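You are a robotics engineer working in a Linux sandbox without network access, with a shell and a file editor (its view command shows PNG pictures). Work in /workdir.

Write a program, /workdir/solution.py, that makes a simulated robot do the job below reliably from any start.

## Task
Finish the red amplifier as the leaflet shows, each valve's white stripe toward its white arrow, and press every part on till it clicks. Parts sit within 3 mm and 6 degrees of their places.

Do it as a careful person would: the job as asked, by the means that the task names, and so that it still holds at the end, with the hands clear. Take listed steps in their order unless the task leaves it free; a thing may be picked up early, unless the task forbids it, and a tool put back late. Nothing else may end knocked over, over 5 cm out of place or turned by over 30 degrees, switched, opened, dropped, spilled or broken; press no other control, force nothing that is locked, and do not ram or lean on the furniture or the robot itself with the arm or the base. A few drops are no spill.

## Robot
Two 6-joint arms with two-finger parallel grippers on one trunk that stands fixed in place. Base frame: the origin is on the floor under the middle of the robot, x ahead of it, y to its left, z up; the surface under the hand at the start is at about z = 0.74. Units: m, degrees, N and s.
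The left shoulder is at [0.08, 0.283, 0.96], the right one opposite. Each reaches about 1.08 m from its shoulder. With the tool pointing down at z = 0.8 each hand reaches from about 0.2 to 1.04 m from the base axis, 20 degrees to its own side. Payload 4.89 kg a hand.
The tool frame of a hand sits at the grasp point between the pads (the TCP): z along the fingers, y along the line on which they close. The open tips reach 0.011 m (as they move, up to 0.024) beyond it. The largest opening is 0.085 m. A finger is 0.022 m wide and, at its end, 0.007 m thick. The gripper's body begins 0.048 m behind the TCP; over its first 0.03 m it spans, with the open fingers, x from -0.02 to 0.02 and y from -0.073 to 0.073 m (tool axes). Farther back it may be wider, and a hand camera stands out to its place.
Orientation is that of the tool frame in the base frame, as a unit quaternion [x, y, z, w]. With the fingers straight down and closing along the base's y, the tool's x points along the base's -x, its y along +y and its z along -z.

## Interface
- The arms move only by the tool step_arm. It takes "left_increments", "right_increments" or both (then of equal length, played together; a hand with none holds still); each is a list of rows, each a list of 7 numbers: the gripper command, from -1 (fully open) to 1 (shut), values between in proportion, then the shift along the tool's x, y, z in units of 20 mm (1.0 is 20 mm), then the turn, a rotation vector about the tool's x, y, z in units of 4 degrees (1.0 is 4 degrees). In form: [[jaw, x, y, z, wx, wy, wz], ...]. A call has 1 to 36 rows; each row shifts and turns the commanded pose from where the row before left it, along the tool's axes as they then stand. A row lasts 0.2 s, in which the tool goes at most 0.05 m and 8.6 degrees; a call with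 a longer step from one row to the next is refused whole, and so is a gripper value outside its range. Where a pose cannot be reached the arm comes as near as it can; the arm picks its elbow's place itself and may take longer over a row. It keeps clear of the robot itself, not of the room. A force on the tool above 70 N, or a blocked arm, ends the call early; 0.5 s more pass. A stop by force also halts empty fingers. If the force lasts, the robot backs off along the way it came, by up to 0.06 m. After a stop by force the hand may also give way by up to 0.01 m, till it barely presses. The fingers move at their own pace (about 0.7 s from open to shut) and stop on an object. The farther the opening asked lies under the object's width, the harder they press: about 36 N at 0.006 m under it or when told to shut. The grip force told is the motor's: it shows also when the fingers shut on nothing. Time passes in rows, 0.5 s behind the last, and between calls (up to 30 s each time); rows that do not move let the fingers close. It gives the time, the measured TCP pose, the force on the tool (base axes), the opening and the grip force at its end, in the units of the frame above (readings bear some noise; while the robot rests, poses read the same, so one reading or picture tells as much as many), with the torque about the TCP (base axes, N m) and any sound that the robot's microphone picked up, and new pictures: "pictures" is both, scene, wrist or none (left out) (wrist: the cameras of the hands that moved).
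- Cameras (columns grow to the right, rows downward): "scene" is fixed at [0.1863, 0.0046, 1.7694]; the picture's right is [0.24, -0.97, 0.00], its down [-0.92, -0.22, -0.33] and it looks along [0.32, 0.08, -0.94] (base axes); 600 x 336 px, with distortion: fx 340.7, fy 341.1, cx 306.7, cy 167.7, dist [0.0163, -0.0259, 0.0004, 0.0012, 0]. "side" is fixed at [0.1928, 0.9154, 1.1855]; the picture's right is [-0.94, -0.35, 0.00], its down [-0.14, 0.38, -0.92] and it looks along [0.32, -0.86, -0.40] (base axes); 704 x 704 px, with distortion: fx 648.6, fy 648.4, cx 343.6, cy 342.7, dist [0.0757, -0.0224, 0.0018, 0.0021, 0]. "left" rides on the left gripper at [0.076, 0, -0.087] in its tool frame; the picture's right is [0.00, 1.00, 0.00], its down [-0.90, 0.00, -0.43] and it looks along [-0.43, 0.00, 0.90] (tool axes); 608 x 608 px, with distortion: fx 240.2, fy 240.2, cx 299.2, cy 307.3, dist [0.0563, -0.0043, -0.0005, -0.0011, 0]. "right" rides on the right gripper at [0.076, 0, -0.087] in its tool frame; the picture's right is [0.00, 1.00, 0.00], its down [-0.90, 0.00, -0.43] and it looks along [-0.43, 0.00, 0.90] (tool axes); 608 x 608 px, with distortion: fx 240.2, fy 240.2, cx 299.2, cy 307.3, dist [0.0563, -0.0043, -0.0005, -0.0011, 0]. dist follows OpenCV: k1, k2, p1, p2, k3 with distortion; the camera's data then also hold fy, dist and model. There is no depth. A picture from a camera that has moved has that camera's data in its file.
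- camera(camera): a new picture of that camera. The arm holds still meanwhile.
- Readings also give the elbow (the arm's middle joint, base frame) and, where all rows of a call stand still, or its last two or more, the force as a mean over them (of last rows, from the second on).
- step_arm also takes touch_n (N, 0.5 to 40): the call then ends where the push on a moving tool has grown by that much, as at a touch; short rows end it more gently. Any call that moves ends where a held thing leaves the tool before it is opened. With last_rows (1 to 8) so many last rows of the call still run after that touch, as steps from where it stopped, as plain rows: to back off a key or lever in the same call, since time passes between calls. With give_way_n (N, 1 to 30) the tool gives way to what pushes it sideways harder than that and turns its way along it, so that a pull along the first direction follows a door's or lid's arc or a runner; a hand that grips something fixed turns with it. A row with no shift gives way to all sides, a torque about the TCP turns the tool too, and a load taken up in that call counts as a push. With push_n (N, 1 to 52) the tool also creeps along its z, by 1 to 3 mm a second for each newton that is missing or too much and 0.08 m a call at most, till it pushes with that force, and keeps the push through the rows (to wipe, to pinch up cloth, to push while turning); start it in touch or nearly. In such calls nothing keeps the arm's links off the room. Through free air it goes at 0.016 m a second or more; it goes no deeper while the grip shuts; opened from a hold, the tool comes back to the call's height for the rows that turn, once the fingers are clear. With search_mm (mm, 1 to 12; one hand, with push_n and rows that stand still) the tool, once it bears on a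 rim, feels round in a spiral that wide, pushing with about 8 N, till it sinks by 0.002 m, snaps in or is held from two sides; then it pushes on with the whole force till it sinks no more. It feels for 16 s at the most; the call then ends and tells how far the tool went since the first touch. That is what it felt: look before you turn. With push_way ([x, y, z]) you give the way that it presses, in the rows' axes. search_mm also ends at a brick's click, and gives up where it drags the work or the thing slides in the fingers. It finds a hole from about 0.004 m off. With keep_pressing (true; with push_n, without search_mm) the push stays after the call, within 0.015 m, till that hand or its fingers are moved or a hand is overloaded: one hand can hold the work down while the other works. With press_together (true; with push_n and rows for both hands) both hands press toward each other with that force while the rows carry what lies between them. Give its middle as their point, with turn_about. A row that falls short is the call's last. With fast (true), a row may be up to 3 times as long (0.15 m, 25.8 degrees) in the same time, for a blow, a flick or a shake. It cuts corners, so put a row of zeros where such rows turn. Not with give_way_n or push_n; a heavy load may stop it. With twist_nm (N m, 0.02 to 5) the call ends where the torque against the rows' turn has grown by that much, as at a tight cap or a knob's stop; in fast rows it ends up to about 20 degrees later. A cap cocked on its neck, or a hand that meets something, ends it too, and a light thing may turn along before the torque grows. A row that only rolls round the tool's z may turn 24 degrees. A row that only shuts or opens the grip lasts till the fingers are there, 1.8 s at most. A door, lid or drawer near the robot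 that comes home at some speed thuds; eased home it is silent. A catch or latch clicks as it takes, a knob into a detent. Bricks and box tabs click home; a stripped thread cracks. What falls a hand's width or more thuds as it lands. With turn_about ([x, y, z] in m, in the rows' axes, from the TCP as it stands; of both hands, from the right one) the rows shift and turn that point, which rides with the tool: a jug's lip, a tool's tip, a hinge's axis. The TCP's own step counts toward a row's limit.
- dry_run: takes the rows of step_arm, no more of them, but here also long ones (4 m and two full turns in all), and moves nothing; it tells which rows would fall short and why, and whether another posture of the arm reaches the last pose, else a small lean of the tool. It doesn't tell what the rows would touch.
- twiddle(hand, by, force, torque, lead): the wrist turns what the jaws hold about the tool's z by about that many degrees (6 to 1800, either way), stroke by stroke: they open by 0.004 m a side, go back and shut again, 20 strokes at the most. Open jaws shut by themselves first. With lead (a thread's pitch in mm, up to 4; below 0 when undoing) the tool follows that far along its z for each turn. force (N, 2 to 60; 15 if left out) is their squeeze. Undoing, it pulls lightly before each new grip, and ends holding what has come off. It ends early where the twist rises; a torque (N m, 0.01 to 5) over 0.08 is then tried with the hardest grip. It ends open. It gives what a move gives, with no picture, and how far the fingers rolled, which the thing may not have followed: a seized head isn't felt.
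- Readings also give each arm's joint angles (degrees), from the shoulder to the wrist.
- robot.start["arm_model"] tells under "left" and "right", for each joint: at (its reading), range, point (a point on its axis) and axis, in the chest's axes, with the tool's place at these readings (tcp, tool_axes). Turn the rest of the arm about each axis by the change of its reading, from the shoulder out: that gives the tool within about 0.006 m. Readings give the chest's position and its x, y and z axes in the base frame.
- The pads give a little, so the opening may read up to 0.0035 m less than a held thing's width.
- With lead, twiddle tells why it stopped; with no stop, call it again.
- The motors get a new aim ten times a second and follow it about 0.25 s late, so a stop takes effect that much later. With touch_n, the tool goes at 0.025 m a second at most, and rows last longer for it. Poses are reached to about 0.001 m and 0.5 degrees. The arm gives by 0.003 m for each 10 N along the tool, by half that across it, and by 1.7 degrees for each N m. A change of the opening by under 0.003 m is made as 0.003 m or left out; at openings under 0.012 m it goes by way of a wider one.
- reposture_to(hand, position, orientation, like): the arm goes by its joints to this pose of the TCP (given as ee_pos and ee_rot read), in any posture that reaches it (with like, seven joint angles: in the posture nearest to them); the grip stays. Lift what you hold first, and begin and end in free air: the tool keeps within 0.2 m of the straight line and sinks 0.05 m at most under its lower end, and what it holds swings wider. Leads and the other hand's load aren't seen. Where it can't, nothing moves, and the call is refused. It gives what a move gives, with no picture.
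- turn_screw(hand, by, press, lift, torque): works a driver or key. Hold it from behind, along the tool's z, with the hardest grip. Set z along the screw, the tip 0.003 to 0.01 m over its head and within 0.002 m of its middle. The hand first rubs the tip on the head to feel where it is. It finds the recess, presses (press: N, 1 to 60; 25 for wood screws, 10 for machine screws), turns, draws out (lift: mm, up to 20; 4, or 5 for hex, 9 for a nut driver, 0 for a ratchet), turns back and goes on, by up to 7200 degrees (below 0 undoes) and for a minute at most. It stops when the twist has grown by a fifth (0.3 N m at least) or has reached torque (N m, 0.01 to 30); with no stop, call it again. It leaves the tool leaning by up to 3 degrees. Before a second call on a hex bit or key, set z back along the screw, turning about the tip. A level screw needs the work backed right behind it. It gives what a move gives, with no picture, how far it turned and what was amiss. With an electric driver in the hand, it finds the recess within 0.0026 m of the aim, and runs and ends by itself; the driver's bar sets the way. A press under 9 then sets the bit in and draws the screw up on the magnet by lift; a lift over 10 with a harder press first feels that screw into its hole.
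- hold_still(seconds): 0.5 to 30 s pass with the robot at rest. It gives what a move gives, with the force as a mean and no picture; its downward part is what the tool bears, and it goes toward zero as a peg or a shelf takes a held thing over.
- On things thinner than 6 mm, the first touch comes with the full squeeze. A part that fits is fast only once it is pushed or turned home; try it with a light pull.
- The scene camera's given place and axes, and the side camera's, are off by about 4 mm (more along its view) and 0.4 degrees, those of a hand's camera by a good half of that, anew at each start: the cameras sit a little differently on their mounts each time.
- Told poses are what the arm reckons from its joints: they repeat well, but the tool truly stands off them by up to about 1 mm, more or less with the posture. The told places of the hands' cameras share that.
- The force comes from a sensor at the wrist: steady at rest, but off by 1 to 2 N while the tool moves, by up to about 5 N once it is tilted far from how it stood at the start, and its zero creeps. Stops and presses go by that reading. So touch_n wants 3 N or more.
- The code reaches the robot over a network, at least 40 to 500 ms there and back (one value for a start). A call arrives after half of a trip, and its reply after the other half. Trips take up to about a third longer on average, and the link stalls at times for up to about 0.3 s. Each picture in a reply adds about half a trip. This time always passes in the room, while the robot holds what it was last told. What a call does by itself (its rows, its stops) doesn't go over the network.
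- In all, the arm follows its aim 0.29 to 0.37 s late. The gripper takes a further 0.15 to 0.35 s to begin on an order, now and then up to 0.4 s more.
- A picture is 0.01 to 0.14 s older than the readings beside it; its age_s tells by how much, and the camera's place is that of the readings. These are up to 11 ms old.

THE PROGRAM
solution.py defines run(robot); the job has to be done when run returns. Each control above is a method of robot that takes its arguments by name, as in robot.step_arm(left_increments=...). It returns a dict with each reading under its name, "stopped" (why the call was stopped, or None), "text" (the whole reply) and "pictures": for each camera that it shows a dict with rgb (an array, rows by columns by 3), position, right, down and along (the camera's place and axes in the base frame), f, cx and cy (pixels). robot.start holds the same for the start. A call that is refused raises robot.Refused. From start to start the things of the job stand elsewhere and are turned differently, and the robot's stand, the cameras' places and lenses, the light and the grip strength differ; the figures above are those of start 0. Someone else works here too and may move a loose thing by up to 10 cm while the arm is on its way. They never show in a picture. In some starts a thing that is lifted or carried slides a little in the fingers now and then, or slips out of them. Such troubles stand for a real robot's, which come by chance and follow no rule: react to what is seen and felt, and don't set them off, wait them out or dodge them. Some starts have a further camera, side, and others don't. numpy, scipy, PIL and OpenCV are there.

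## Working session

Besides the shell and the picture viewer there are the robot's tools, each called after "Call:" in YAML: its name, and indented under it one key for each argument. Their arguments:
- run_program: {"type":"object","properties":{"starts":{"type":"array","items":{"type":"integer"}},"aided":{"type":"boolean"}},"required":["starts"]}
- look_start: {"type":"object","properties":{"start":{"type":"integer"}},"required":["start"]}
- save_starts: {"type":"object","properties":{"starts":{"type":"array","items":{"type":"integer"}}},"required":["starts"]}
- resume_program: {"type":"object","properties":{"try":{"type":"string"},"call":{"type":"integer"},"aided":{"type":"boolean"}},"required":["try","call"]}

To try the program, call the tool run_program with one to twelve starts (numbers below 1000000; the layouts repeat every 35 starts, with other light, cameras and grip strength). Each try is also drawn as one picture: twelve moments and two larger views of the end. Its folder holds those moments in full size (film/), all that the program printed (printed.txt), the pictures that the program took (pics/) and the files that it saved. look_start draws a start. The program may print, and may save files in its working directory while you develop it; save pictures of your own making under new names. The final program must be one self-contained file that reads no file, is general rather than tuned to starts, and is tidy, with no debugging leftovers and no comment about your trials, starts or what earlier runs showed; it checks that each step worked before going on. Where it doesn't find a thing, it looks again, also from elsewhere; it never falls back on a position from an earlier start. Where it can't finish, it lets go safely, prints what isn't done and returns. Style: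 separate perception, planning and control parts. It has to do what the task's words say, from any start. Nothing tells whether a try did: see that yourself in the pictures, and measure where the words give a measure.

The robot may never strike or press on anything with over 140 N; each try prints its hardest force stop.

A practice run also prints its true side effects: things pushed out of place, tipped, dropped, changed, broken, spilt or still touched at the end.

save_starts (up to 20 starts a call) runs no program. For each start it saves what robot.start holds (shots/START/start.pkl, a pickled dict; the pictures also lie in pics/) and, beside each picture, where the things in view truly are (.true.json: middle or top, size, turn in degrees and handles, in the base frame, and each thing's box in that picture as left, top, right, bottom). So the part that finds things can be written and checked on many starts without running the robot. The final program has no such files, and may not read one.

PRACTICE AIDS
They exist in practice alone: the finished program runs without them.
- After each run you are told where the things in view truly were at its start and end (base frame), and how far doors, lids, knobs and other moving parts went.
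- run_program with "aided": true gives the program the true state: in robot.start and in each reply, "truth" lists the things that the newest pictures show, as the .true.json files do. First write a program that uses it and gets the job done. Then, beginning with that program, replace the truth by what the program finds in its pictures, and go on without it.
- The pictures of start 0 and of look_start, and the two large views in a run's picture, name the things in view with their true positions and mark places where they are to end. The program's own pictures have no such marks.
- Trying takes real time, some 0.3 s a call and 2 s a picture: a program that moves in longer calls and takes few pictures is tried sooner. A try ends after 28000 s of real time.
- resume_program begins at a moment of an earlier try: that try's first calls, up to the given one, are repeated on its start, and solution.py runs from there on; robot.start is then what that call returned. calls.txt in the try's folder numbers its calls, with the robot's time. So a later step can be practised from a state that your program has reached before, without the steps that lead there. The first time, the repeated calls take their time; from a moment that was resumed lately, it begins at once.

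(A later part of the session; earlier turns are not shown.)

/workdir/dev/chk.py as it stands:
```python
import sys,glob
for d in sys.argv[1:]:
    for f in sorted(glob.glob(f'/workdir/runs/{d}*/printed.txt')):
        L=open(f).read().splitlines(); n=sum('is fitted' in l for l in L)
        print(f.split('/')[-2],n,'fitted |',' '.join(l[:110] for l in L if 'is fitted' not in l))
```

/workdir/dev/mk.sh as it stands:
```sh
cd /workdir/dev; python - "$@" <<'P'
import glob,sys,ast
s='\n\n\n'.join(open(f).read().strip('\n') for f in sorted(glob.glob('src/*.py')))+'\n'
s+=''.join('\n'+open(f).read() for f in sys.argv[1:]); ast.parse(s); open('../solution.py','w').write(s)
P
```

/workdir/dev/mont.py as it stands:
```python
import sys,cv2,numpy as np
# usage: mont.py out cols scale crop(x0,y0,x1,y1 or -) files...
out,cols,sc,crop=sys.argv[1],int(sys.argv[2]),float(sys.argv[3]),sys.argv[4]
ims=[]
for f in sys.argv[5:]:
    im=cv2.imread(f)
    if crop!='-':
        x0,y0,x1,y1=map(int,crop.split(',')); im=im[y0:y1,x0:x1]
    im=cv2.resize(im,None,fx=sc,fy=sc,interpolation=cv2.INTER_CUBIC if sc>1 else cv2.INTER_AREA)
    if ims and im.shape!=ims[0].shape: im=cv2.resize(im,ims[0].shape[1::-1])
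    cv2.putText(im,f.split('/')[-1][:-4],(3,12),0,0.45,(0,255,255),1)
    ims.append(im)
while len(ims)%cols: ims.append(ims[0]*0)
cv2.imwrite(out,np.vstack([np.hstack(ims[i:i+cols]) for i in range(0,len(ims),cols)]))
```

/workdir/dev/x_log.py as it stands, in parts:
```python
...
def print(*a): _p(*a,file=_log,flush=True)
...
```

View /workdir/runs/052_start410/film.png

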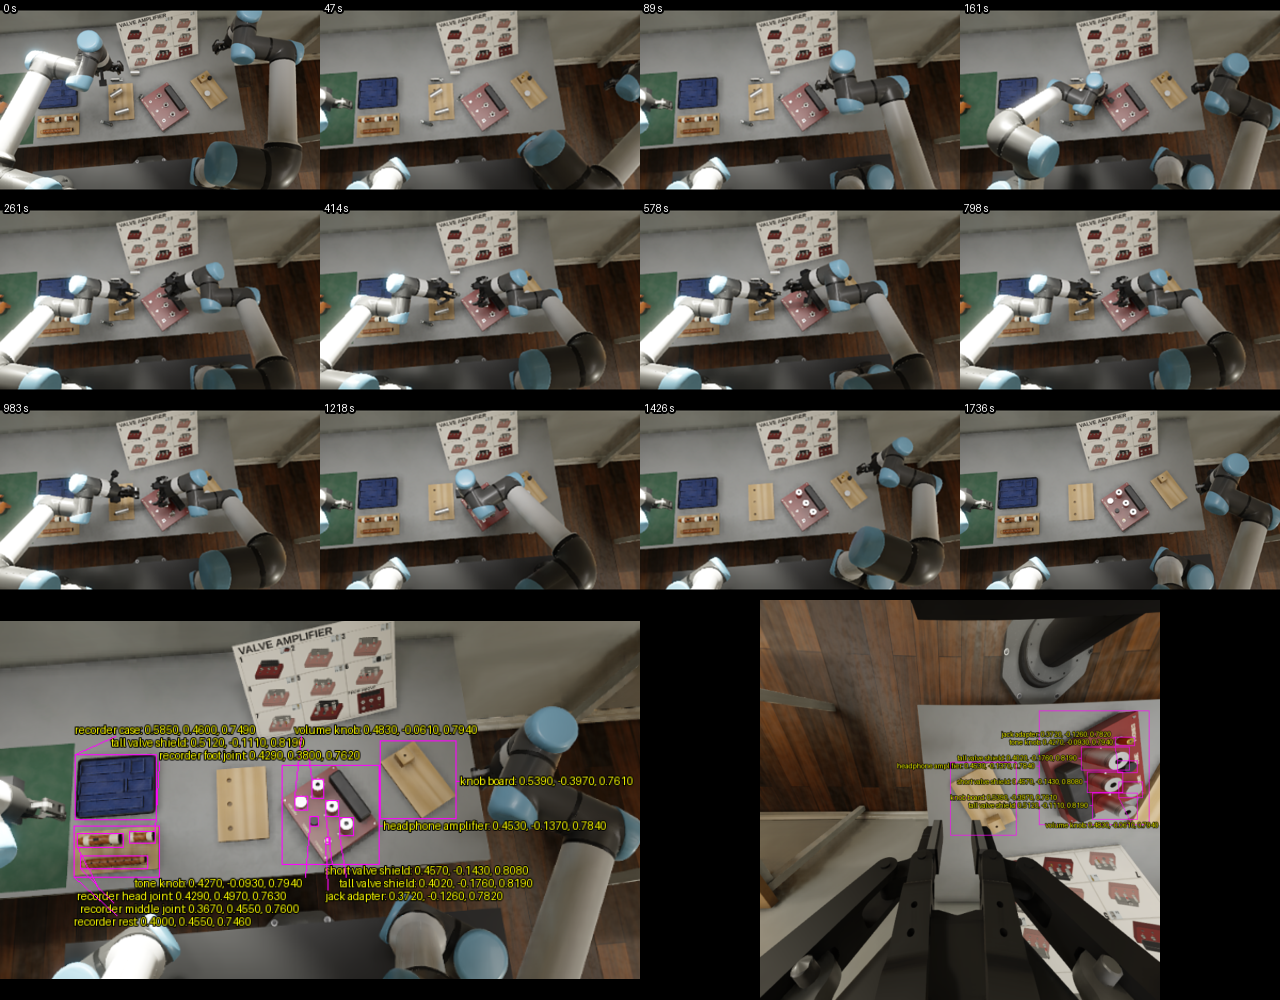

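Call:
resume_program:
  try: "052_start410"
  call: 400

```text
start 410: the program ran to its end; ended at 781 s after 0 calls; force stops 0; side effects: valve left is still touched; picture: runs/053_start410/film.png
truly, at the start (base frame, m): headphone amplifier middle [0.454, -0.137, 0.784], turned -149.0 degrees; short valve middle [0.519, -0.001, 0.751], turned -129.0 degrees; tall valve middle [0.638, 0.126, 0.75], turned -3.0 degrees; tall valve middle [0.388, 0.188, 0.75], turned -114.0 degrees; short valve shield middle [0.672, 0.017, 0.756], turned 175.0 degrees; tall valve shield middle [0.551, 0.127, 0.77], turned -150.0 degrees; tall valve shield middle [0.444, 0.098, 0.77], turned 12.0 degrees; volume knob middle [0.511, -0.382, 0.759], turned 27.0 degrees; tone knob middle [0.603, -0.41, 0.759], turned 26.0 degrees; jack adapter middle [0.6, -0.363, 0.779], turned -61.0 degrees; valve board middle [0.505, 0.105, 0.747], turned -90.0 degrees; knob board middle [0.539, -0.397, 0.761], turned -61.0 degrees; recorder foot joint middle [0.429, 0.38, 0.762], turned -90.0 degrees; amplifier leaflet middle [0.823, -0.14, 0.873], turned -80.0 degrees
truly, at the end (base frame, m): headphone amplifier middle [0.454, -0.137, 0.784], turned -149.0 degrees; short valve middle [0.457, -0.143, 0.801], turned -147.0 degrees; tall valve middle [0.483, -0.001, 0.949], turned -90.0 degrees; tall valve middle [0.512, -0.111, 0.812], turned -147.0 degrees; short valve shield middle [0.672, 0.017, 0.756], turned 175.0 degrees; tall valve shield middle [0.551, 0.127, 0.77], turned -150.0 degrees; tall valve shield middle [0.444, 0.098, 0.77], turned 12.0 degrees; volume knob middle [0.511, -0.382, 0.759], turned 27.0 degrees; tone knob middle [0.603, -0.41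, 0.759], turned 26.0 degrees; jack adapter middle [0.6, -0.363, 0.779], turned -61.0 degrees; valve board middle [0.505, 0.105, 0.747], turned -90.0 degrees; amplifier leaflet middle [0.823, -0.14, 0.873], turned -80.0 degrees; knob board middle [0.539, -0.397, 0.761], turned -61.0 degrees; recorder foot joint middle [0.429, 0.38, 0.762], turned -90.0 degrees
780.9
```

```bash
cd /workdir/dev; sh mk.sh; cmp ../solution.py final_v1.py && echo same
```

```text
same
```

Call:
run_program:
  starts: [413,415,416,417,418,419]

```text
start 413: the program ran to its end; ended at 1623 s after 837 calls; force stops 0; side effects: none; picture: runs/054_start413/film.png
truly, at the start (base frame, m): headphone amplifier middle [0.456, -0.053, 0.784], turned -173.0 degrees; short valve middle [0.405, 0.24, 0.771], turned -90.0 degrees; tall valve middle [0.503, 0.299, 0.75], turned 73.0 degrees; tall valve middle [0.475, 0.24, 0.782], turned -90.0 degrees; short valve shield middle [0.44, 0.099, 0.756], turned -68.0 degrees; tall valve shield middle [0.336, 0.193, 0.77], turned -7.0 degrees; tall valve shield middle [0.527, 0.141, 0.766], turned -23.0 degrees; volume knob middle [0.327, -0.308, 0.757], turned -142.0 degrees; tone knob middle [0.497, -0.276, 0.749], turned 119.0 degrees; jack adapter middle [0.453, -0.268, 0.779], turned -102.0 degrees; amplifier leaflet middle [0.722, 0.092, 0.873], turned -98.0 degrees; valve board middle [0.405, 0.205, 0.747], turned -90.0 degrees; knob board middle [0.385, -0.254, 0.761], turned -102.0 degrees; recorder foot joint middle [0.33, 0.48, 0.762], turned -90.0 degrees; recorder case middle [0.485, 0.56, 0.749], turned -90.0 degrees
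truly, at the end (base frame, m): headphone amplifier middle [0.456, -0.053, 0.784], turned -173.0 degrees; short valve middle [0.457, -0.061, 0.8], turned -172.0 degrees; tall valve middle [0.394, -0.068, 0.812], turned -173.0 degrees; tall valve middle [0.521, -0.052, 0.812], turned -170.0 degrees; short valve shield middle [0.457, -0.06, 0.808], turned 143.0 degrees; tall valve shield middle [0.521, -0.052, 0.819], turned -8.0 degrees; tall valve shield middle [0.394, -0.068, 0.819], turned 172.0 degrees; volume knob middle [0.513, 0.005, 0.794], turned -113.0 degrees; tone knob middle [0.45, -0.003, 0.794], turned 111.0 degrees; jack adapter middle [0.386, -0.011, 0.782], turned -112.0 degrees; recorder foot joint middle [0.33, 0.48, 0.762], turned -90.0 degrees; recorder head joint middle [0.33, 0.597, 0.763], turned -90.0 degrees; recorder case middle [0.485, 0.56, 0.749], turned -90.0 degrees; recorder middle joint middle [0.267, 0.555, 0.76], turned -90.0 degrees; recorder rest middle [0.3, 0.555, 0.746], turned -90.0 degrees; knob board middle [0.385, -0.254, 0.761], turned -102.0 degrees
The short valve is fitted.
The left tall valve is fitted.
The right tall valve is fitted.
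The short shield is fitted.
The right tall shield is fitted.
The left tall shield is fitted.
The volume knob is fitted.
The tone knob is fitted.
The jack adapter is fitted.

start 415: the program ran to its end; ended at 1405 s after 835 calls; force stops 0; side effects: none; picture: runs/054_start415/film.png
truly, at the start (base frame, m): headphone amplifier middle [0.479, -0.025, 0.784], turned 5.0 degrees; short valve middle [0.627, 0.13, 0.75], turned -10.0 degrees; tall valve middle [0.443, 0.248, 0.782], turned -95.0 degrees; tall valve middle [0.515, 0.295, 0.75], turned 67.0 degrees; short valve shield middle [0.392, 0.269, 0.756], turned 179.0 degrees; tall valve shield middle [0.403, 0.184, 0.77], turned 132.0 degrees; tall valve shield middle [0.582, 0.248, 0.77], turned -180.0 degrees; volume knob middle [0.499, -0.228, 0.759], turned 39.0 degrees; tone knob middle [0.422, -0.168, 0.752], turned -1.0 degrees; jack adapter middle [0.548, -0.252, 0.779], turned -89.0 degrees; knob board middle [0.478, -0.254, 0.761], turned -89.0 degrees; amplifier leaflet middle [0.85, -0.029, 0.873], turned -98.0 degrees; recorder case middle [0.585, 0.56, 0.749], turned -90.0 degrees; recorder foot joint middle [0.43, 0.48, 0.762], turned -90.0 degrees; valve board middle [0.509, 0.207, 0.747], turned -95.0 degrees; recorder head joint middle [0.43, 0.597, 0.763], turned -90.0 degrees
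truly, at the end (base frame, m): headphone amplifier middle [0.479, -0.025, 0.784], turned 5.0 degrees; short valve middle [0.478, -0.018, 0.801], turned 3.0 degrees; tall valve middle [0.415, -0.023, 0.812], turned 5.0 degrees; tall valve middle [0.542, -0.012, 0.812], turned 6.0 degrees; short valve shield middle [0.478, -0.018, 0.808], turned 154.0 degrees; tall valve shield middle [0.415, -0.023, 0.819], turned 36.0 degrees; tall valve shield middle [0.542, -0.012, 0.819], turned 19.0 degrees; volume knob middle [0.42, -0.081, 0.794], turned -34.0 degrees; tone knob middle [0.483, -0.075, 0.794], turned 20.0 degrees; jack adapter middle [0.547, -0.07, 0.782], turned -166.0 degrees; recorder foot joint middle [0.43, 0.48, 0.762], turned -90.0 degrees; recorder middle joint middle [0.367, 0.555, 0.76], turned -90.0 degrees; recorder head joint middle [0.43, 0.597, 0.763], turned -90.0 degrees; recorder rest middle [0.4, 0.555, 0.746], turned -90.0 degrees; recorder case middle [0.585, 0.56, 0.749], turned -90.0 degrees; knob board middle [0.478, -0.254, 0.761], turned -89.0 degrees
The short valve is fitted.
The left tall valve is fitted.
The right tall valve is fitted.
The short shield is fitted.
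The left tall shield is fitted.
The right tall shield is fitted.
The volume knob is fitted.
The tone knob is fitted.
The jack adapter is fitted.

start 416: the program ran to its end; ended at 1749 s after 1037 calls; force stops 0; side effects: none; picture: runs/054_start416/film.png
truly, at the start (base frame, m): headphone amplifier middle [0.449, 0.035, 0.784], turned 168.0 degrees; short valve middle [0.37, 0.196, 0.751], turned -138.0 degrees; tall valve middle [0.379, 0.273, 0.75], turned -103.0 degrees; tall valve middle [0.497, 0.169, 0.75], turned 172.0 degrees; short valve shield middle [0.589, 0.306, 0.77], turned 107.0 degrees; tall valve shield middle [0.44, 0.271, 0.77], turned 135.0 degrees; tall valve shield middle [0.647, 0.208, 0.756], turned -42.0 degrees; volume knob middle [0.602, -0.161, 0.759], turned 64.0 degrees; tone knob middle [0.469, -0.123, 0.752], turned 174.0 degrees; jack adapter middle [0.575, -0.205, 0.779], turned -90.0 degrees; knob board middle [0.505, -0.205, 0.761], turned -90.0 degrees; recorder case middle [0.585, 0.61, 0.749], turned -90.0 degrees; recorder foot joint middle [0.43, 0.53, 0.762], turned -90.0 degrees; valve board middle [0.505, 0.255, 0.747], turned -90.0 degrees; amplifier leaflet middle [0.794, 0.096, 0.873], turned -91.0 degrees; recorder head joint middle [0.43, 0.647, 0.763], turned -90.0 degrees
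truly, at the end (base frame, m): headphone amplifier middle [0.449, 0.035, 0.784], turned 168.0 degrees; short valve middle [0.448, 0.028, 0.801], turned 167.0 degrees; tall valve middle [0.385, 0.041, 0.812], turned 166.0 degrees; tall valve middle [0.51, 0.014, 0.812], turned 170.0 degrees; short valve shield middle [0.448, 0.028, 0.808], turned -162.0 degrees; tall valve shield middle [0.51, 0.014, 0.819], turned -167.0 degrees; tall valve shield middle [0.385, 0.041, 0.819], turned -42.0 degrees; volume knob middle [0.522, 0.071, 0.794], turned -42.0 degrees; tone knob middle [0.46, 0.085, 0.794], turned -177.0 degrees; jack adapter middle [0.397, 0.098, 0.782], turned -5.0 degrees; recorder foot joint middle [0.43, 0.53, 0.762], turned -90.0 degrees; recorder middle joint middle [0.367, 0.605, 0.76], turned -90.0 degrees; recorder head joint middle [0.43, 0.647, 0.763], turned -90.0 degrees; recorder rest middle [0.4, 0.605, 0.746], turned -90.0 degrees; recorder case middle [0.585, 0.61, 0.749], turned -90.0 degrees; valve board middle [0.505, 0.255, 0.747], turned -90.0 degrees
The short valve is fitted.
The left tall valve is fitted.
The right tall valve is fitted.
The short shield is fitted.
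The right tall shield is fitted.
The left tall shield is fitted.
The volume knob is fitted.
The tone knob is fitted.
The jack adapter is fitted.

start 417: the program ran to its end; ended at 1745 s after 978 calls; force stops 0; side effects: none; picture: runs/054_start417/film.png
truly, at the start (base frame, m): headphone amplifier middle [0.521, -0.034, 0.784], turned 176.0 degrees; short valve middle [0.577, 0.238, 0.75], turned 17.0 degrees; tall valve middle [0.579, 0.169, 0.75], turned -108.0 degrees; tall valve middle [0.373, 0.114, 0.75], turned -11.0 degrees; short valve shield middle [0.439, 0.078, 0.756], turned -92.0 degrees; tall valve shield middle [0.423, 0.299, 0.756], turned 98.0 degrees; tall valve shield middle [0.377, 0.196, 0.77], turned 69.0 degrees; volume knob middle [0.358, -0.302, 0.757], turned 133.0 degrees; tone knob middle [0.455, -0.319, 0.759], turned 34.0 degrees; jack adapter middle [0.537, -0.305, 0.779], turned -101.0 degrees; knob board middle [0.468, -0.292, 0.761], turned -101.0 degrees; valve board middle [0.455, 0.205, 0.747], turned -90.0 degrees; amplifier leaflet middle [0.792, 0.001, 0.873], turned -99.0 degrees; recorder case middle [0.535, 0.56, 0.749], turned -90.0 degrees; recorder foot joint middle [0.38, 0.48, 0.762], turned -90.0 degrees
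truly, at the end (base frame, m): headphone amplifier middle [0.521, -0.034, 0.784], turned 176.0 degrees; short valve middle [0.52, -0.041, 0.801], turned 178.0 degrees; tall valve middle [0.584, -0.046, 0.812], turned 176.0 degrees; tall valve middle [0.457, -0.037, 0.812], turned 176.0 degrees; short valve shield middle [0.52, -0.041, 0.808], turned -124.0 degrees; tall valve shield middle [0.584, -0.046, 0.819], turned 1.0 degrees; tall valve shield middle [0.457, -0.037, 0.819], turned 176.0 degrees; volume knob middle [0.588, 0.012, 0.794], turned 105.0 degrees; tone knob middle [0.524, 0.017, 0.794], turned 131.0 degrees; jack adapter middle [0.46, 0.021, 0.782], turned 175.0 degrees; recorder foot joint middle [0.38, 0.48, 0.762], turned -90.0 degrees; recorder head joint middle [0.38, 0.597, 0.763], turned -90.0 degrees; recorder middle joint middle [0.317, 0.555, 0.76], turned -90.0 degrees; recorder rest middle [0.35, 0.555, 0.746], turned -90.0 degrees; recorder case middle [0.535, 0.56, 0.749], turned -90.0 degrees; knob board middle [0.468, -0.292, 0.761], turned -101.0 degrees
The short valve is fitted.
The left tall valve is fitted.
The right tall valve is fitted.
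The short shield is fitted.
The right tall shield is fitted.
The left tall shield is fitted.
The volume knob is fitted.
The tone knob is fitted.
The jack adapter is fitted.

start 418: the program ran to its end; ended at 1962 s after 956 calls; force stops 0; side effects: none; picture: runs/054_start418/film.png
truly, at the start (base frame, m): headphone amplifier middle [0.554, 0.075, 0.784], turned -17.0 degrees; short valve middle [0.378, 0.265, 0.75], turned 131.0 degrees; tall valve middle [0.375, 0.356, 0.75], turned -90.0 degrees; tall valve middle [0.387, 0.313, 0.775], turned -163.0 degrees; short valve shield middle [0.523, 0.372, 0.77], turned -119.0 degrees; tall valve shield middle [0.556, 0.211, 0.764], turned -168.0 degrees; tall valve shield middle [0.498, 0.212, 0.756], turned -97.0 degrees; volume knob middle [0.452, -0.076, 0.757], turned 149.0 degrees; tone knob middle [0.588, -0.176, 0.754], turned -123.0 degrees; jack adapter middle [0.54, -0.13, 0.779], turned -81.0 degrees; valve board middle [0.505, 0.305, 0.747], turned -90.0 degrees; recorder foot joint middle [0.43, 0.58, 0.762], turned -90.0 degrees; knob board middle [0.471, -0.14, 0.761], turned -81.0 degrees; recorder case middle [0.585, 0.66, 0.749], turned -90.0 degrees; amplifier leaflet middle [0.825, 0.148, 0.873], turned -96.0 degrees; recorder head joint middle [0.43, 0.697, 0.763], turned -90.0 degrees
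truly, at the end (base frame, m): headphone amplifier middle [0.554, 0.075, 0.784], turned -17.0 degrees; short valve middle [0.556, 0.082, 0.801], turned -19.0 degrees; tall valve middle [0.617, 0.063, 0.812], turned -17.0 degrees; tall valve middle [0.495, 0.101, 0.812], turned -14.0 degrees; short valve shield middle [0.556, 0.082, 0.808], turned 42.0 degrees; tall valve shield middle [0.495, 0.101, 0.819], turned 163.0 degrees; tall valve shield middle [0.617, 0.063, 0.819], turned -2.0 degrees; volume knob middle [0.477, 0.046, 0.794], turned -17.0 degrees; tone knob middle [0.538, 0.027, 0.794], turned 177.0 degrees; jack adapter middle [0.6, 0.007, 0.782], turned -117.0 degrees; recorder foot joint middle [0.43, 0.58, 0.762], turned -90.0 degrees; recorder middle joint middle [0.367, 0.655, 0.76], turned -90.0 degrees; recorder rest middle [0.4, 0.655, 0.746], turned -90.0 degrees; recorder head joint middle [0.43, 0.697, 0.763], turned -90.0 degrees; valve board middle [0.505, 0.305, 0.747], turned -90.0 degrees; recorder case middle [0.585, 0.66, 0.749], turned -90.0 degrees
The short valve is fitted.
The left tall valve is fitted.
Setback: the tall valve slipped out of the left hand.
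The right tall valve is fitted.
The short shield is fitted.
The left tall shield is fitted.
The right tall shield is fitted.
The volume knob is fitted.
The tone knob is fitted.
The jack adapter is fitted.

start 419: the program ran to its end; ended at 1471 s after 870 calls; force stops 0; side effects: none; picture: runs/054_start419/film.png
truly, at the start (base frame, m): headphone amplifier middle [0.398, -0.07, 0.784], turned -86.0 degrees; short valve middle [0.515, 0.071, 0.75], turned -9.0 degrees; tall valve middle [0.415, 0.068, 0.75], turned -92.0 degrees; tall valve middle [0.288, 0.239, 0.75], turned 5.0 degrees; short valve shield middle [0.408, 0.168, 0.77], turned -82.0 degrees; tall valve shield middle [0.326, 0.152, 0.77], turned 116.0 degrees; tall valve shield middle [0.511, 0.345, 0.756], turned 90.0 degrees; volume knob middle [0.409, -0.347, 0.759], turned -166.0 degrees; tone knob middle [0.497, -0.233, 0.749], turned -72.0 degrees; jack adapter middle [0.45, -0.299, 0.779], turned -96.0 degrees; amplifier leaflet middle [0.712, -0.149, 0.873], turned -102.0 degrees; valve board middle [0.405, 0.155, 0.747], turned -90.0 degrees; recorder case middle [0.485, 0.51, 0.749], turned -90.0 degrees; recorder foot joint middle [0.33, 0.43, 0.762], turned -90.0 degrees; knob board middle [0.381, -0.291, 0.761], turned -96.0 degrees; recorder head joint middle [0.33, 0.547, 0.763], turned -90.0 degrees
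truly, at the end (base frame, m): headphone amplifier middle [0.398, -0.07, 0.784], turned -86.0 degrees; short valve middle [0.405, -0.069, 0.801], turned -85.0 degrees; tall valve middle [0.4, -0.006, 0.812], turned -86.0 degrees; tall valve middle [0.409, -0.133, 0.812], turned -86.0 degrees; short valve shield middle [0.405, -0.069, 0.808], turned 125.0 degrees; tall valve shield middle [0.4, -0.006, 0.819], turned -116.0 degrees; tall valve shield middle [0.409, -0.133, 0.819], turned 154.0 degrees; volume knob middle [0.343, -0.01, 0.794], turned -176.0 degrees; tone knob middle [0.347, -0.073, 0.794], turned -178.0 degrees; jack adapter middle [0.351, -0.137, 0.782], turned 160.0 degrees; recorder foot joint middle [0.33, 0.43, 0.762], turned -90.0 degrees; recorder head joint middle [0.33, 0.547, 0.763], turned -90.0 degrees; recorder case middle [0.485, 0.51, 0.749], turned -90.0 degrees; recorder middle joint middle [0.267, 0.505, 0.76], turned -90.0 degrees; recorder rest middle [0.3, 0.505, 0.746], turned -90.0 degrees; knob board middle [0.381, -0.291, 0.761], turned -96.0 degrees
The short valve is fitted.
The left tall valve is fitted.
The right tall valve is fitted.
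The short shield is fitted.
The right tall shield is fitted.
The left tall shield is fitted.
The volume knob is fitted.
The tone knob is fitted.
The jack adapter is fitted.
```

```bash
cd /workdir/dev; r=../runs/054_start419; ls $r/pics | grep png | tail -12 | tr '\n' ' '; python - <<'E'
import cv2,glob,json,numpy as np
# find the picture in any recent run with the leaflet nearest to the camera
import os
fs=sorted(glob.glob('/workdir/runs/054_start419/pics/*.png'))
print(len(fs))
E
python mont.py /tmp/m.png 3 0.75 - $(ls $r/pics/*.png | sed -n '5,8p') $(ls $r/pics/*.png | tail -2); python chk.py 042_ 044_ 050_ 051_ 052_ 054_ | grep -v '9 fitted | $'; python chk.py 042_ 044_ 050_ 051_ 052_ 054_ | grep -c '9 fitted'
```

```text
861_left.png 863_left.png 865_left.png 867_left.png 868_right.png 873_right.png 876_right.png 890_right.png 894_right.png 898_right.png 914_right.png 917_right.png 144
042_start204 9 fitted | Setback: the fingers did not get round the short shield.
042_start211 9 fitted | Setback: the tall shield slipped out of the left hand.
042_start225 9 fitted | Setback: the fingers did not get round the tall valve.
050_start324 9 fitted | Setback: the tall shield slipped out of the left hand.
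050_start325 9 fitted | Setback: the left hand missed the tall shield. Setback: the volume knob slipped out of the right hand.
050_start327 9 fitted | Setback: the tall shield slipped out of the left hand.
051_start368 9 fitted | Setback: the tall shield slipped out of the left hand.
052_start408 9 fitted | Setback: the short shield slipped out of the left hand. Setback: the left hand missed the short shield.
052_start411 9 fitted | Setback: the fingers did not get round the volume knob.
052_start412 9 fitted | Setback: the right hand missed the volume knob.
054_start418 9 fitted | Setback: the tall valve slipped out of the left hand.
36
```

View /tmp/m.png

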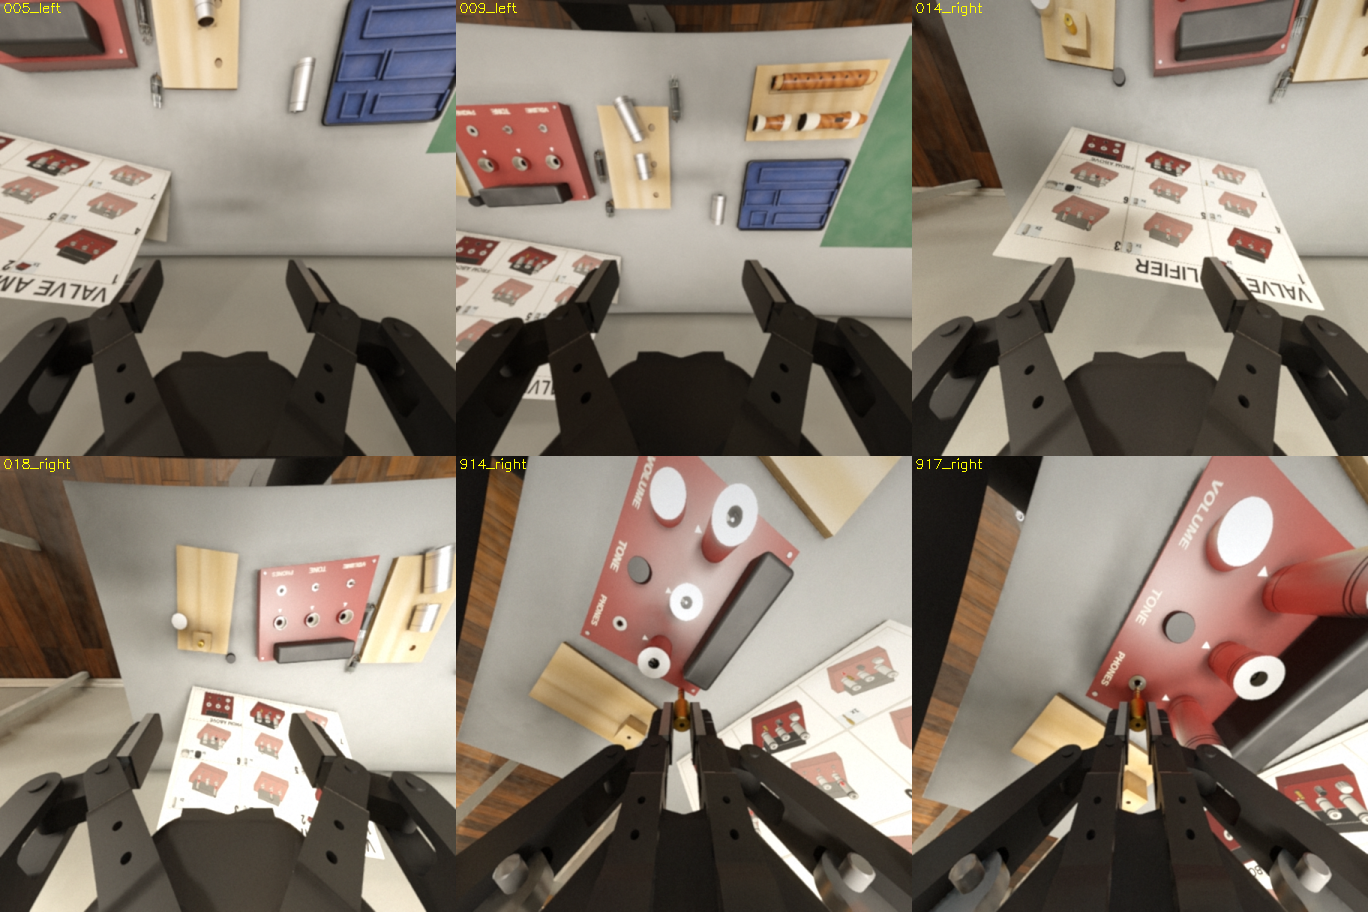

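```bash
cd /workdir; cmp solution.py dev/final_v1.py && cmp solution.py runs/054_start419/solution.py && echo "identical to the tried version"; python -c "import solution; print(callable(solution.run))"; grep -n "open(\|truth\|pickle\|imwrite\|imread" solution.py | grep -v "\.open()\|def open"; grep -n -i "# .*\(start [0-9]\|trial\|earlier run\|debug\)" solution.py; awk 'length>120' solution.py | wc -l
```

```text
identical to the tried version
True
0
```

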